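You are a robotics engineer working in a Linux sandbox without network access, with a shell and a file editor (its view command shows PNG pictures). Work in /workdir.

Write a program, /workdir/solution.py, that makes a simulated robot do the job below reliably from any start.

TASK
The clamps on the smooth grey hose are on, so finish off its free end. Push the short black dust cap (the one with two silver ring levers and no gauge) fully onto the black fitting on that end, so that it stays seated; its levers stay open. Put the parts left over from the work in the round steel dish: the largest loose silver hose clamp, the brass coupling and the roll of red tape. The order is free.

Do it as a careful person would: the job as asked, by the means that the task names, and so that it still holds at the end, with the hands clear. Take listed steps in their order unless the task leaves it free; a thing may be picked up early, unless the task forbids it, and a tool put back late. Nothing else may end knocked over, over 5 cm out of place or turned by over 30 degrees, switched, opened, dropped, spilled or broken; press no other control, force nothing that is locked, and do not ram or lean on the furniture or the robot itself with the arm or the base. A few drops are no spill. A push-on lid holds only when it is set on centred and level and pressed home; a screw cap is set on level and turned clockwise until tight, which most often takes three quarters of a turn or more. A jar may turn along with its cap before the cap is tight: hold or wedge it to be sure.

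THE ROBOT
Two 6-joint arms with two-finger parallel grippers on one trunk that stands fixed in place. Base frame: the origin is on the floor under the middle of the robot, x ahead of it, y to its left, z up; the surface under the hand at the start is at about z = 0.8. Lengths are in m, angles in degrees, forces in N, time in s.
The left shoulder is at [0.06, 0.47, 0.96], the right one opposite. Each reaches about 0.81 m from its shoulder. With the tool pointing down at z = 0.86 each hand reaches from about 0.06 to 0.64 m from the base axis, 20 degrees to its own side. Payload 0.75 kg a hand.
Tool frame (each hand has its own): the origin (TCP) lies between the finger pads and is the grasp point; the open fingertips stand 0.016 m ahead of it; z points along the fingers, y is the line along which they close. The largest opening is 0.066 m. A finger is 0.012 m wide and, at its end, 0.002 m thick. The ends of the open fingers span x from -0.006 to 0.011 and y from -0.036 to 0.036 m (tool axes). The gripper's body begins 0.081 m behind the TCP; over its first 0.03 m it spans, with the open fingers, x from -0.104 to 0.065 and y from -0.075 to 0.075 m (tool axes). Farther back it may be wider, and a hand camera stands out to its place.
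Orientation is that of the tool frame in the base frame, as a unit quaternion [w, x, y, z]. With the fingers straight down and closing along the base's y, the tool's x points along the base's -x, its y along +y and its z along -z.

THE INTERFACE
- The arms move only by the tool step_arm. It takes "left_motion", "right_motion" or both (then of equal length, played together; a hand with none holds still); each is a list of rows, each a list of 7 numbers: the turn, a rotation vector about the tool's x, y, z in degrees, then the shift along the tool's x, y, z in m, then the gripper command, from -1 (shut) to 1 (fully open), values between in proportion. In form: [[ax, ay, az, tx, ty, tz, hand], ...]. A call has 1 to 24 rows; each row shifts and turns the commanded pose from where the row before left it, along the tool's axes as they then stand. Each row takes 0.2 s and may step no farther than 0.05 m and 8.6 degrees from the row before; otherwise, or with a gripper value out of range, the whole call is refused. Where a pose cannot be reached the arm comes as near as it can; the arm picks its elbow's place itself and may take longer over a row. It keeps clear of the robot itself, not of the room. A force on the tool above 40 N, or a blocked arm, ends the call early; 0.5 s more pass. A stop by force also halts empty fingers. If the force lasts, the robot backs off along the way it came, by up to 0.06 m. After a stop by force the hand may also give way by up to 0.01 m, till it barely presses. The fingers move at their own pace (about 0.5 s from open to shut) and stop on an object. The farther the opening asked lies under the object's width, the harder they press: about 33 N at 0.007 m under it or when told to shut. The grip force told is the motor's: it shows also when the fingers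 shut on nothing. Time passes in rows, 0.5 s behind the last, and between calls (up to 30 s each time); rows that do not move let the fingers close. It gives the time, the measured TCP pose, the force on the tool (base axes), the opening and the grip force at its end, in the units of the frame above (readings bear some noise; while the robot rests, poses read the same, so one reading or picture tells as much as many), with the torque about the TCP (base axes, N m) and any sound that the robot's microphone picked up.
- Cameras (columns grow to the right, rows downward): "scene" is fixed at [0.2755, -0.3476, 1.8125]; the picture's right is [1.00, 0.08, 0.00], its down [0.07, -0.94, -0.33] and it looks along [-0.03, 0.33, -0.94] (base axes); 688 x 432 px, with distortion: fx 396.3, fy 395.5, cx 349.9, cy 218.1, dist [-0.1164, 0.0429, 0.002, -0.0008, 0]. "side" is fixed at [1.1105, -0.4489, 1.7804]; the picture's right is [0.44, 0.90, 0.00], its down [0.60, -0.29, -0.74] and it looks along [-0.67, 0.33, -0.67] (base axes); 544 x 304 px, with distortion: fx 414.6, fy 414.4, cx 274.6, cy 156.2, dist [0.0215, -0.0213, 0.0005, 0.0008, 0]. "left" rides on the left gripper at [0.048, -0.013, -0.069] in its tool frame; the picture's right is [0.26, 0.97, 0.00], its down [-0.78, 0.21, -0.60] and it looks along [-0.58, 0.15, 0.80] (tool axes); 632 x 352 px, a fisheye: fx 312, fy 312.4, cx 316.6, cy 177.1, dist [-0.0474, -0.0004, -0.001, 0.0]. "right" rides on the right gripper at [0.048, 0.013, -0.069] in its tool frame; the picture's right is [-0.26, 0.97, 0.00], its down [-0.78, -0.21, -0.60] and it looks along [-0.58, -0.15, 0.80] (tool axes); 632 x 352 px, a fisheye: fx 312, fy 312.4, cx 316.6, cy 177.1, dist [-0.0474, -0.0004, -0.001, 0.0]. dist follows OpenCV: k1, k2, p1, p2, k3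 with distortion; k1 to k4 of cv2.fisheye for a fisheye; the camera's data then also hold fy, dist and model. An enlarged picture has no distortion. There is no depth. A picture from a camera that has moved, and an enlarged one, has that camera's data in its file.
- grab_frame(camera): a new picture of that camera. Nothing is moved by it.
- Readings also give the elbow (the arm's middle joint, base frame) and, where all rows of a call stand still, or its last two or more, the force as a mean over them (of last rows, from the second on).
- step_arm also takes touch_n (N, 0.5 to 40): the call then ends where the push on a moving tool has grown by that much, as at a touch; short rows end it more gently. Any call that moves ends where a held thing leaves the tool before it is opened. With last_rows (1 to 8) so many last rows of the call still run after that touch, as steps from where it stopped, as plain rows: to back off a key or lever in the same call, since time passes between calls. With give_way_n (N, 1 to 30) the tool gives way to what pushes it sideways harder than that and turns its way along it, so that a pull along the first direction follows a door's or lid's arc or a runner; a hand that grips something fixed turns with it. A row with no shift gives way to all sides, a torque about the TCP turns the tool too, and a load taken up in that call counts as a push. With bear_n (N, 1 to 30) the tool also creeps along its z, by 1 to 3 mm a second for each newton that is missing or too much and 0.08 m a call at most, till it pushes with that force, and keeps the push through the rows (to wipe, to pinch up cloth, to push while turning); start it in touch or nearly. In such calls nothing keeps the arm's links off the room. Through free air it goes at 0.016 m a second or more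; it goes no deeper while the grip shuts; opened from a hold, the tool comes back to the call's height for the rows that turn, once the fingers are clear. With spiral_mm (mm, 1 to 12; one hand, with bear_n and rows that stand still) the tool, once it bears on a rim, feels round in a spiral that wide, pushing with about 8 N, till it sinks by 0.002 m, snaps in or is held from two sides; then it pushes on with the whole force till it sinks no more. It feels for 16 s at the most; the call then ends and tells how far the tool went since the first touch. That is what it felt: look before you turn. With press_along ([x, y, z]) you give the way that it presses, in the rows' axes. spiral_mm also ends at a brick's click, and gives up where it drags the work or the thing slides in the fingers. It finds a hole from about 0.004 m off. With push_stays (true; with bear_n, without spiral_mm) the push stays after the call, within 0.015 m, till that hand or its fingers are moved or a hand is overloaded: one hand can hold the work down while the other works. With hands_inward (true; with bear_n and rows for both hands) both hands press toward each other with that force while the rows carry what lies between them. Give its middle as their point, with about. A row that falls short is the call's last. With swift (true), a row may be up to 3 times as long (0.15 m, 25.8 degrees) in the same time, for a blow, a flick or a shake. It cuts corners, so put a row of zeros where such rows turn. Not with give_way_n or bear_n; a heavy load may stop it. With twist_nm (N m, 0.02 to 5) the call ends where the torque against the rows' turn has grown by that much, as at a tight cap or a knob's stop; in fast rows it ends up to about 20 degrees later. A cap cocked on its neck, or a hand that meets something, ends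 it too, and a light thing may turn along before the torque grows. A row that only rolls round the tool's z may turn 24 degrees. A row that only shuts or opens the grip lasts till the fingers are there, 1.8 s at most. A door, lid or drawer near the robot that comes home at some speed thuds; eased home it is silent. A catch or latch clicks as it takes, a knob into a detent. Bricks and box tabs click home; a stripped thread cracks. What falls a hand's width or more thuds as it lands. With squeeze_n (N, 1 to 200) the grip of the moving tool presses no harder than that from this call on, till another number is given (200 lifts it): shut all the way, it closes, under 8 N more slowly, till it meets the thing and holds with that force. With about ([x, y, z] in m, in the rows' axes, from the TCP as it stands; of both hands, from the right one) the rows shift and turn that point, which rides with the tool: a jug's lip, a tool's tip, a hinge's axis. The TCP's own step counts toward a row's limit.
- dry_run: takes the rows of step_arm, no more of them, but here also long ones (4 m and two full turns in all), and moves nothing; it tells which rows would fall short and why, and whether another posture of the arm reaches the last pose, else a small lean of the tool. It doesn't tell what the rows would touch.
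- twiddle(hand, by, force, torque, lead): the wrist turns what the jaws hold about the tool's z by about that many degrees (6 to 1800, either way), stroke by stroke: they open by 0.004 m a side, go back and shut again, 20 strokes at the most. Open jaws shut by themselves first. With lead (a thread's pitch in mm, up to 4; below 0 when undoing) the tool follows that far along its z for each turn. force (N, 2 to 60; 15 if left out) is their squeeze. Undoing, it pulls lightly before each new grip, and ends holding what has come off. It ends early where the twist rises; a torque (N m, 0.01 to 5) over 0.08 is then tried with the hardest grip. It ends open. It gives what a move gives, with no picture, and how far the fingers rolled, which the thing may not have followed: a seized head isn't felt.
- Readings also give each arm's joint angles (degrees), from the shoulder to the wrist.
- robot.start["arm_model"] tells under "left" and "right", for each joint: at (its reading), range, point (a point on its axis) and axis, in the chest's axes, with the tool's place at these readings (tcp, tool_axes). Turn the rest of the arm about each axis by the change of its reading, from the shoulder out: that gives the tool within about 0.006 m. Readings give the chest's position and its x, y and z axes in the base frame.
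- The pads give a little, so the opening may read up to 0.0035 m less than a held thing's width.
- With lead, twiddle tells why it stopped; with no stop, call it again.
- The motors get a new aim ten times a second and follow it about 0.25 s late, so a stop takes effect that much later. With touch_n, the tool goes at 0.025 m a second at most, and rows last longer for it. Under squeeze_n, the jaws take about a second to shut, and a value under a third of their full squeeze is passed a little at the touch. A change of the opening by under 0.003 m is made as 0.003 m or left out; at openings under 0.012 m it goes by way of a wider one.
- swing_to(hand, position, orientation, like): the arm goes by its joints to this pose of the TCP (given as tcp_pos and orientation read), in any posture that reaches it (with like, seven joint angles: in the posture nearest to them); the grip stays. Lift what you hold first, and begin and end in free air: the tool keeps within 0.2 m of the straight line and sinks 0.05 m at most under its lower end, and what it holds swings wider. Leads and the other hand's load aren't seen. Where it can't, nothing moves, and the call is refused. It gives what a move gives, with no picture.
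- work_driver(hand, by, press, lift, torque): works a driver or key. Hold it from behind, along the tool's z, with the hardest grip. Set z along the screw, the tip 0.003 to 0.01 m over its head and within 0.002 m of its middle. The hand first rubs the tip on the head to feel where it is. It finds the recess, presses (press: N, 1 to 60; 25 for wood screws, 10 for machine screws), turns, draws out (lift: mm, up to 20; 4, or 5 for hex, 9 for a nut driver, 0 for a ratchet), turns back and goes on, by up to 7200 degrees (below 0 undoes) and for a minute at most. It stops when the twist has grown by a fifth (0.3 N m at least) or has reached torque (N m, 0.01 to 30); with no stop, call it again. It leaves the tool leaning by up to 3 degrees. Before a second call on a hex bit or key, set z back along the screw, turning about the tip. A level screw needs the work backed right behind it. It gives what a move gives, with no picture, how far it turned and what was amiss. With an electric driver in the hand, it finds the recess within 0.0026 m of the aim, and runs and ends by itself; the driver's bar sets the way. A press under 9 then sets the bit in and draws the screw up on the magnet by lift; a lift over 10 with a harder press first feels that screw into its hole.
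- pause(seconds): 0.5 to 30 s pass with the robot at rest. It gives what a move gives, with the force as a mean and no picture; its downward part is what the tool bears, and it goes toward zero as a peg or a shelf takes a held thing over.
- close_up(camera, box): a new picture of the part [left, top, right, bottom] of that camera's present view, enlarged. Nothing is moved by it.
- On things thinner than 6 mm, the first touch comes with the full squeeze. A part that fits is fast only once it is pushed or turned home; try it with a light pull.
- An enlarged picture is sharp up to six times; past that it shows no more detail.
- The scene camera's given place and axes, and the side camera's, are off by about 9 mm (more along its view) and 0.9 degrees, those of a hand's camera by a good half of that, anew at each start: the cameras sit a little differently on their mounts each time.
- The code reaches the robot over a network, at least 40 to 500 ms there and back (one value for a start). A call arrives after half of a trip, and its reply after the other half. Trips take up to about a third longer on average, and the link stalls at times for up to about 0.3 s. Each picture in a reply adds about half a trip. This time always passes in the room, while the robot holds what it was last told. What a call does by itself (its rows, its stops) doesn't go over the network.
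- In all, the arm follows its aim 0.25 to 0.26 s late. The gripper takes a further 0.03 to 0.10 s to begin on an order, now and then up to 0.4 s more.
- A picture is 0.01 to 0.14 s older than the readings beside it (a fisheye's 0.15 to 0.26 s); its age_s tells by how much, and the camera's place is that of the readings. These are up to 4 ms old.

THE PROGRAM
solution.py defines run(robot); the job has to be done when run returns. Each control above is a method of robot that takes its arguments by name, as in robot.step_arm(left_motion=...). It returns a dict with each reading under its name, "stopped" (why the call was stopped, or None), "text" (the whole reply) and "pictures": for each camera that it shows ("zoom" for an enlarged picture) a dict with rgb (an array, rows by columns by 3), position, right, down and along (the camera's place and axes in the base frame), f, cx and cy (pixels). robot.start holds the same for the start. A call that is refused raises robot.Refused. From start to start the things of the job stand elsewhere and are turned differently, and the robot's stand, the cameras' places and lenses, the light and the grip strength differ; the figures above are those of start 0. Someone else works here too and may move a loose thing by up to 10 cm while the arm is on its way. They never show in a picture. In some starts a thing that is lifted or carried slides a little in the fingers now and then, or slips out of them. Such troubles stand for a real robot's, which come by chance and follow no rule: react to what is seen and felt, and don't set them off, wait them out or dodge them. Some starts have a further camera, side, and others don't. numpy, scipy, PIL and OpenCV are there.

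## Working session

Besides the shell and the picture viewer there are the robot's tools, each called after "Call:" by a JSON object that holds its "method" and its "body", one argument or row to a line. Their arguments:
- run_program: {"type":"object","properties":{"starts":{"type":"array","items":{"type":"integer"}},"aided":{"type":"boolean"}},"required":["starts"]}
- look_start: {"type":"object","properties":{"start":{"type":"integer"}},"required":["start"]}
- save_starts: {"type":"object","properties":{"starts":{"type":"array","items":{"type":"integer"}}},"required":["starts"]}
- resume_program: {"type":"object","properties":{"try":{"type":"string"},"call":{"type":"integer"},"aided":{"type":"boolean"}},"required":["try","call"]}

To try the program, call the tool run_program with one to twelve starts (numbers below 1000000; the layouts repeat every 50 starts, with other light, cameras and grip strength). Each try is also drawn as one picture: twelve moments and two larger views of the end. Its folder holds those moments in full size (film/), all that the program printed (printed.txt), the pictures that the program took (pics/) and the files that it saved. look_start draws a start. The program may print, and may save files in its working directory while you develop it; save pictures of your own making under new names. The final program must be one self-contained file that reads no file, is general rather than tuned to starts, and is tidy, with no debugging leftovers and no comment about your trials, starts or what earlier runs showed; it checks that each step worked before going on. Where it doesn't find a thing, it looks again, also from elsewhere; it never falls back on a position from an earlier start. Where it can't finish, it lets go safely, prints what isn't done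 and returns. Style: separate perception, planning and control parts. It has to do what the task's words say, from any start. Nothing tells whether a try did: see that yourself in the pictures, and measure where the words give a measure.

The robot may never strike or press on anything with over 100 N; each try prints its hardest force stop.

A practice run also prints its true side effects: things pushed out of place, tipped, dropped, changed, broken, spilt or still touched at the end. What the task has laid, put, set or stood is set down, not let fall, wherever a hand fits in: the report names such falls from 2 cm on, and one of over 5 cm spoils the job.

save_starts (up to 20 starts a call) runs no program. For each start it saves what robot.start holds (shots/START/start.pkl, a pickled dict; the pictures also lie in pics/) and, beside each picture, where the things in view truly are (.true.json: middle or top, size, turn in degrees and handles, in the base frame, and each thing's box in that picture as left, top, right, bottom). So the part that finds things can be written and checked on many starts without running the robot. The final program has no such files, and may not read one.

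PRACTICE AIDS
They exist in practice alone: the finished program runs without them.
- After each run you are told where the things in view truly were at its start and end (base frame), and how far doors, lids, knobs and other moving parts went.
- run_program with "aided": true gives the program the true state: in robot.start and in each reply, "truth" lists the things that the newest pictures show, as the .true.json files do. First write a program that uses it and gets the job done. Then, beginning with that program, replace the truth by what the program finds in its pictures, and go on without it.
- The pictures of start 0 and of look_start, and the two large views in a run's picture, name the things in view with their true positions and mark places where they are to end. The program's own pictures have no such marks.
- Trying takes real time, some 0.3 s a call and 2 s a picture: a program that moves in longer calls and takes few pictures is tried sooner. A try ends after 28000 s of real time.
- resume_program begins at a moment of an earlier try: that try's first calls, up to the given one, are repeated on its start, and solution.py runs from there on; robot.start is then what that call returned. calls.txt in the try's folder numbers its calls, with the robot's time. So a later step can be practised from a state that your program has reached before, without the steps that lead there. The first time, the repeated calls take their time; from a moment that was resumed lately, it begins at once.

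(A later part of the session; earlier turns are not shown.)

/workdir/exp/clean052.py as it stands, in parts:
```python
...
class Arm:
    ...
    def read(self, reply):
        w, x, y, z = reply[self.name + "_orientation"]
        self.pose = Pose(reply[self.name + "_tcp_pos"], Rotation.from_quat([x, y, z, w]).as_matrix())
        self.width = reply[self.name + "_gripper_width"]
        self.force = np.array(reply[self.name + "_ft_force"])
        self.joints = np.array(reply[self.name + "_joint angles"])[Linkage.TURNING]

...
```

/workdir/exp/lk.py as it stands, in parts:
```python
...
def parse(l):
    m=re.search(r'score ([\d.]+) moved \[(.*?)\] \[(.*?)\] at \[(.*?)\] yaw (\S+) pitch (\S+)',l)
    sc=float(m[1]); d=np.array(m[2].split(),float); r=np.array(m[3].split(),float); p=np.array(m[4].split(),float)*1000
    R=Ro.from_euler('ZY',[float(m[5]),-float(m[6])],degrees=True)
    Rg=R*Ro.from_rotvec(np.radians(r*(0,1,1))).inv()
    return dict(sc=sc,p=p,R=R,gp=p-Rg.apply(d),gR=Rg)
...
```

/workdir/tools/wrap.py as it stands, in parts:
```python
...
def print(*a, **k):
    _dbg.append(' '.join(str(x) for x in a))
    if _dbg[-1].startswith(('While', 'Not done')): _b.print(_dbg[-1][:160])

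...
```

View /workdir/v/final.png

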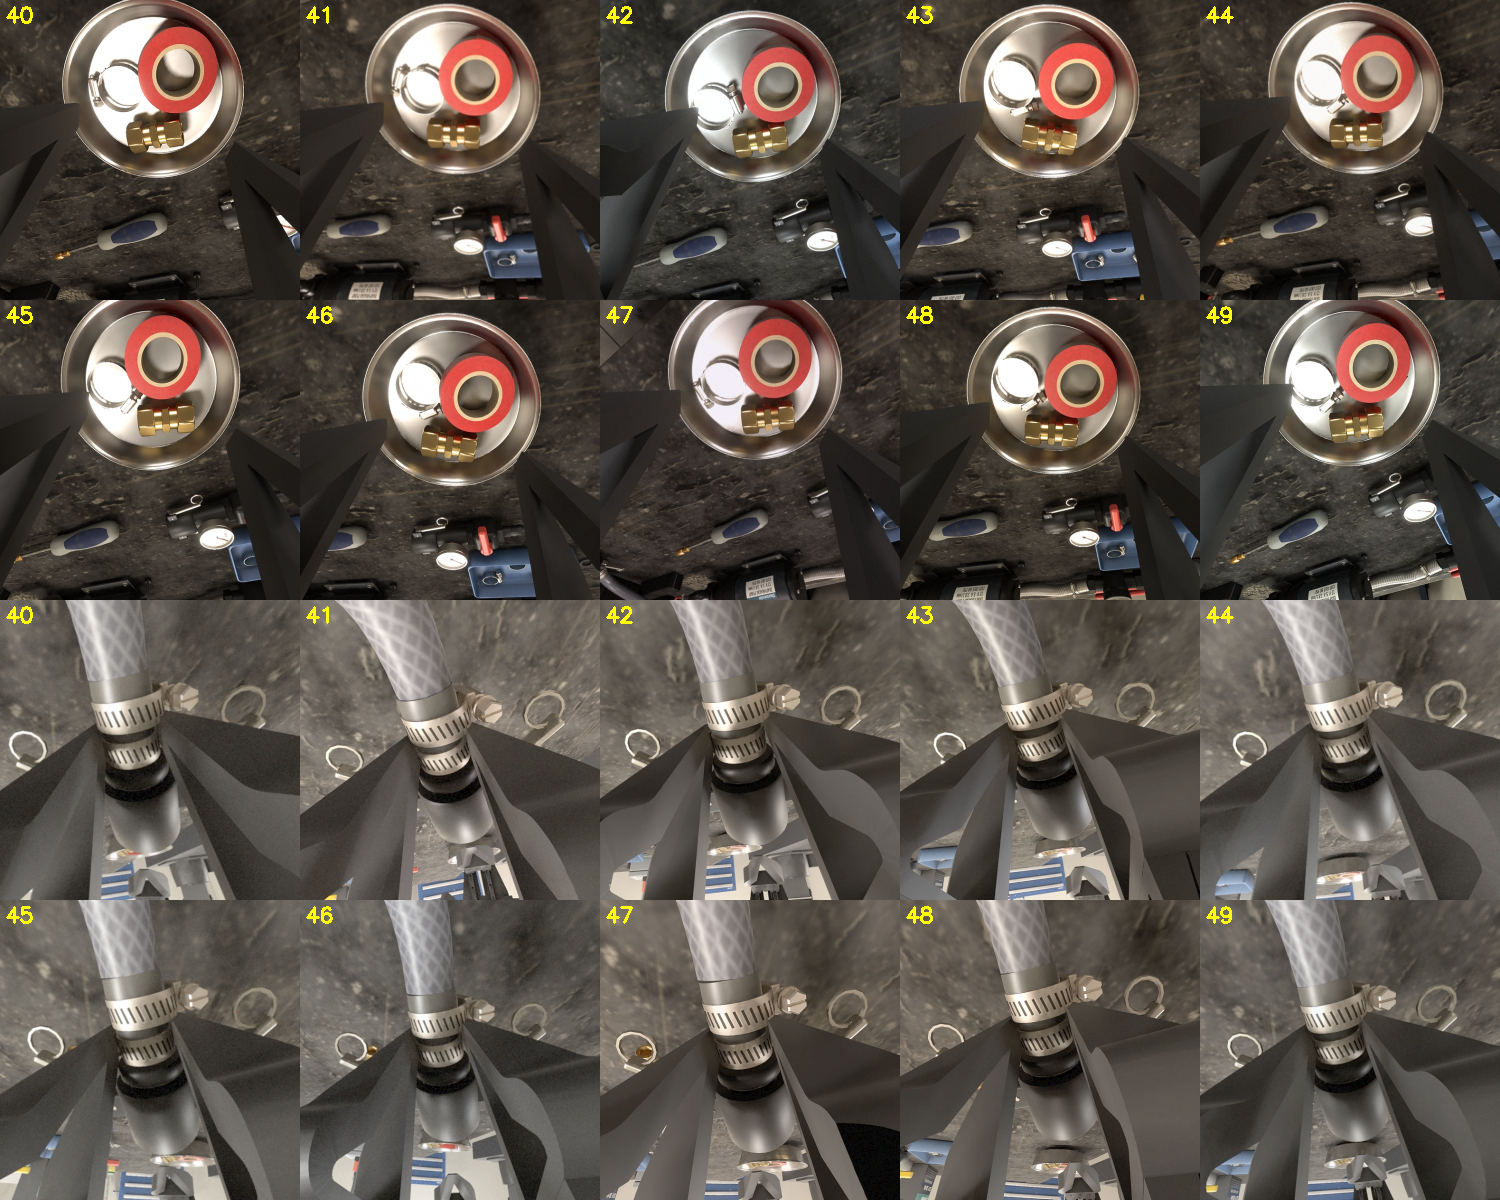

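```bash
cd /workdir && md5sum solution.py exp/clean052.py && python3 -c "import ast;ast.parse(open('solution.py').read());print('parses')" && wc -l solution.py && grep -nE "open\(|pickle|truth|imwrite|\.save\(|np\.load" solution.py | head; grep -nE "^(import|from) " solution.py; grep -n "^def run" solution.py
```

```text
ac495bc992ece9d4540c6748382254ba  solution.py
ac495bc992ece9d4540c6748382254ba  exp/clean052.py
parses
2010 solution.py
8:import re
9:from contextlib import suppress
10:from copy import copy
11:from dataclasses import dataclass
12:from functools import partial
13:from itertools import product
15:import cv2
16:import numpy as np
17:from scipy.optimize import least_squares
18:from scipy.spatial.transform import Rotation
2009:def run(robot):
```

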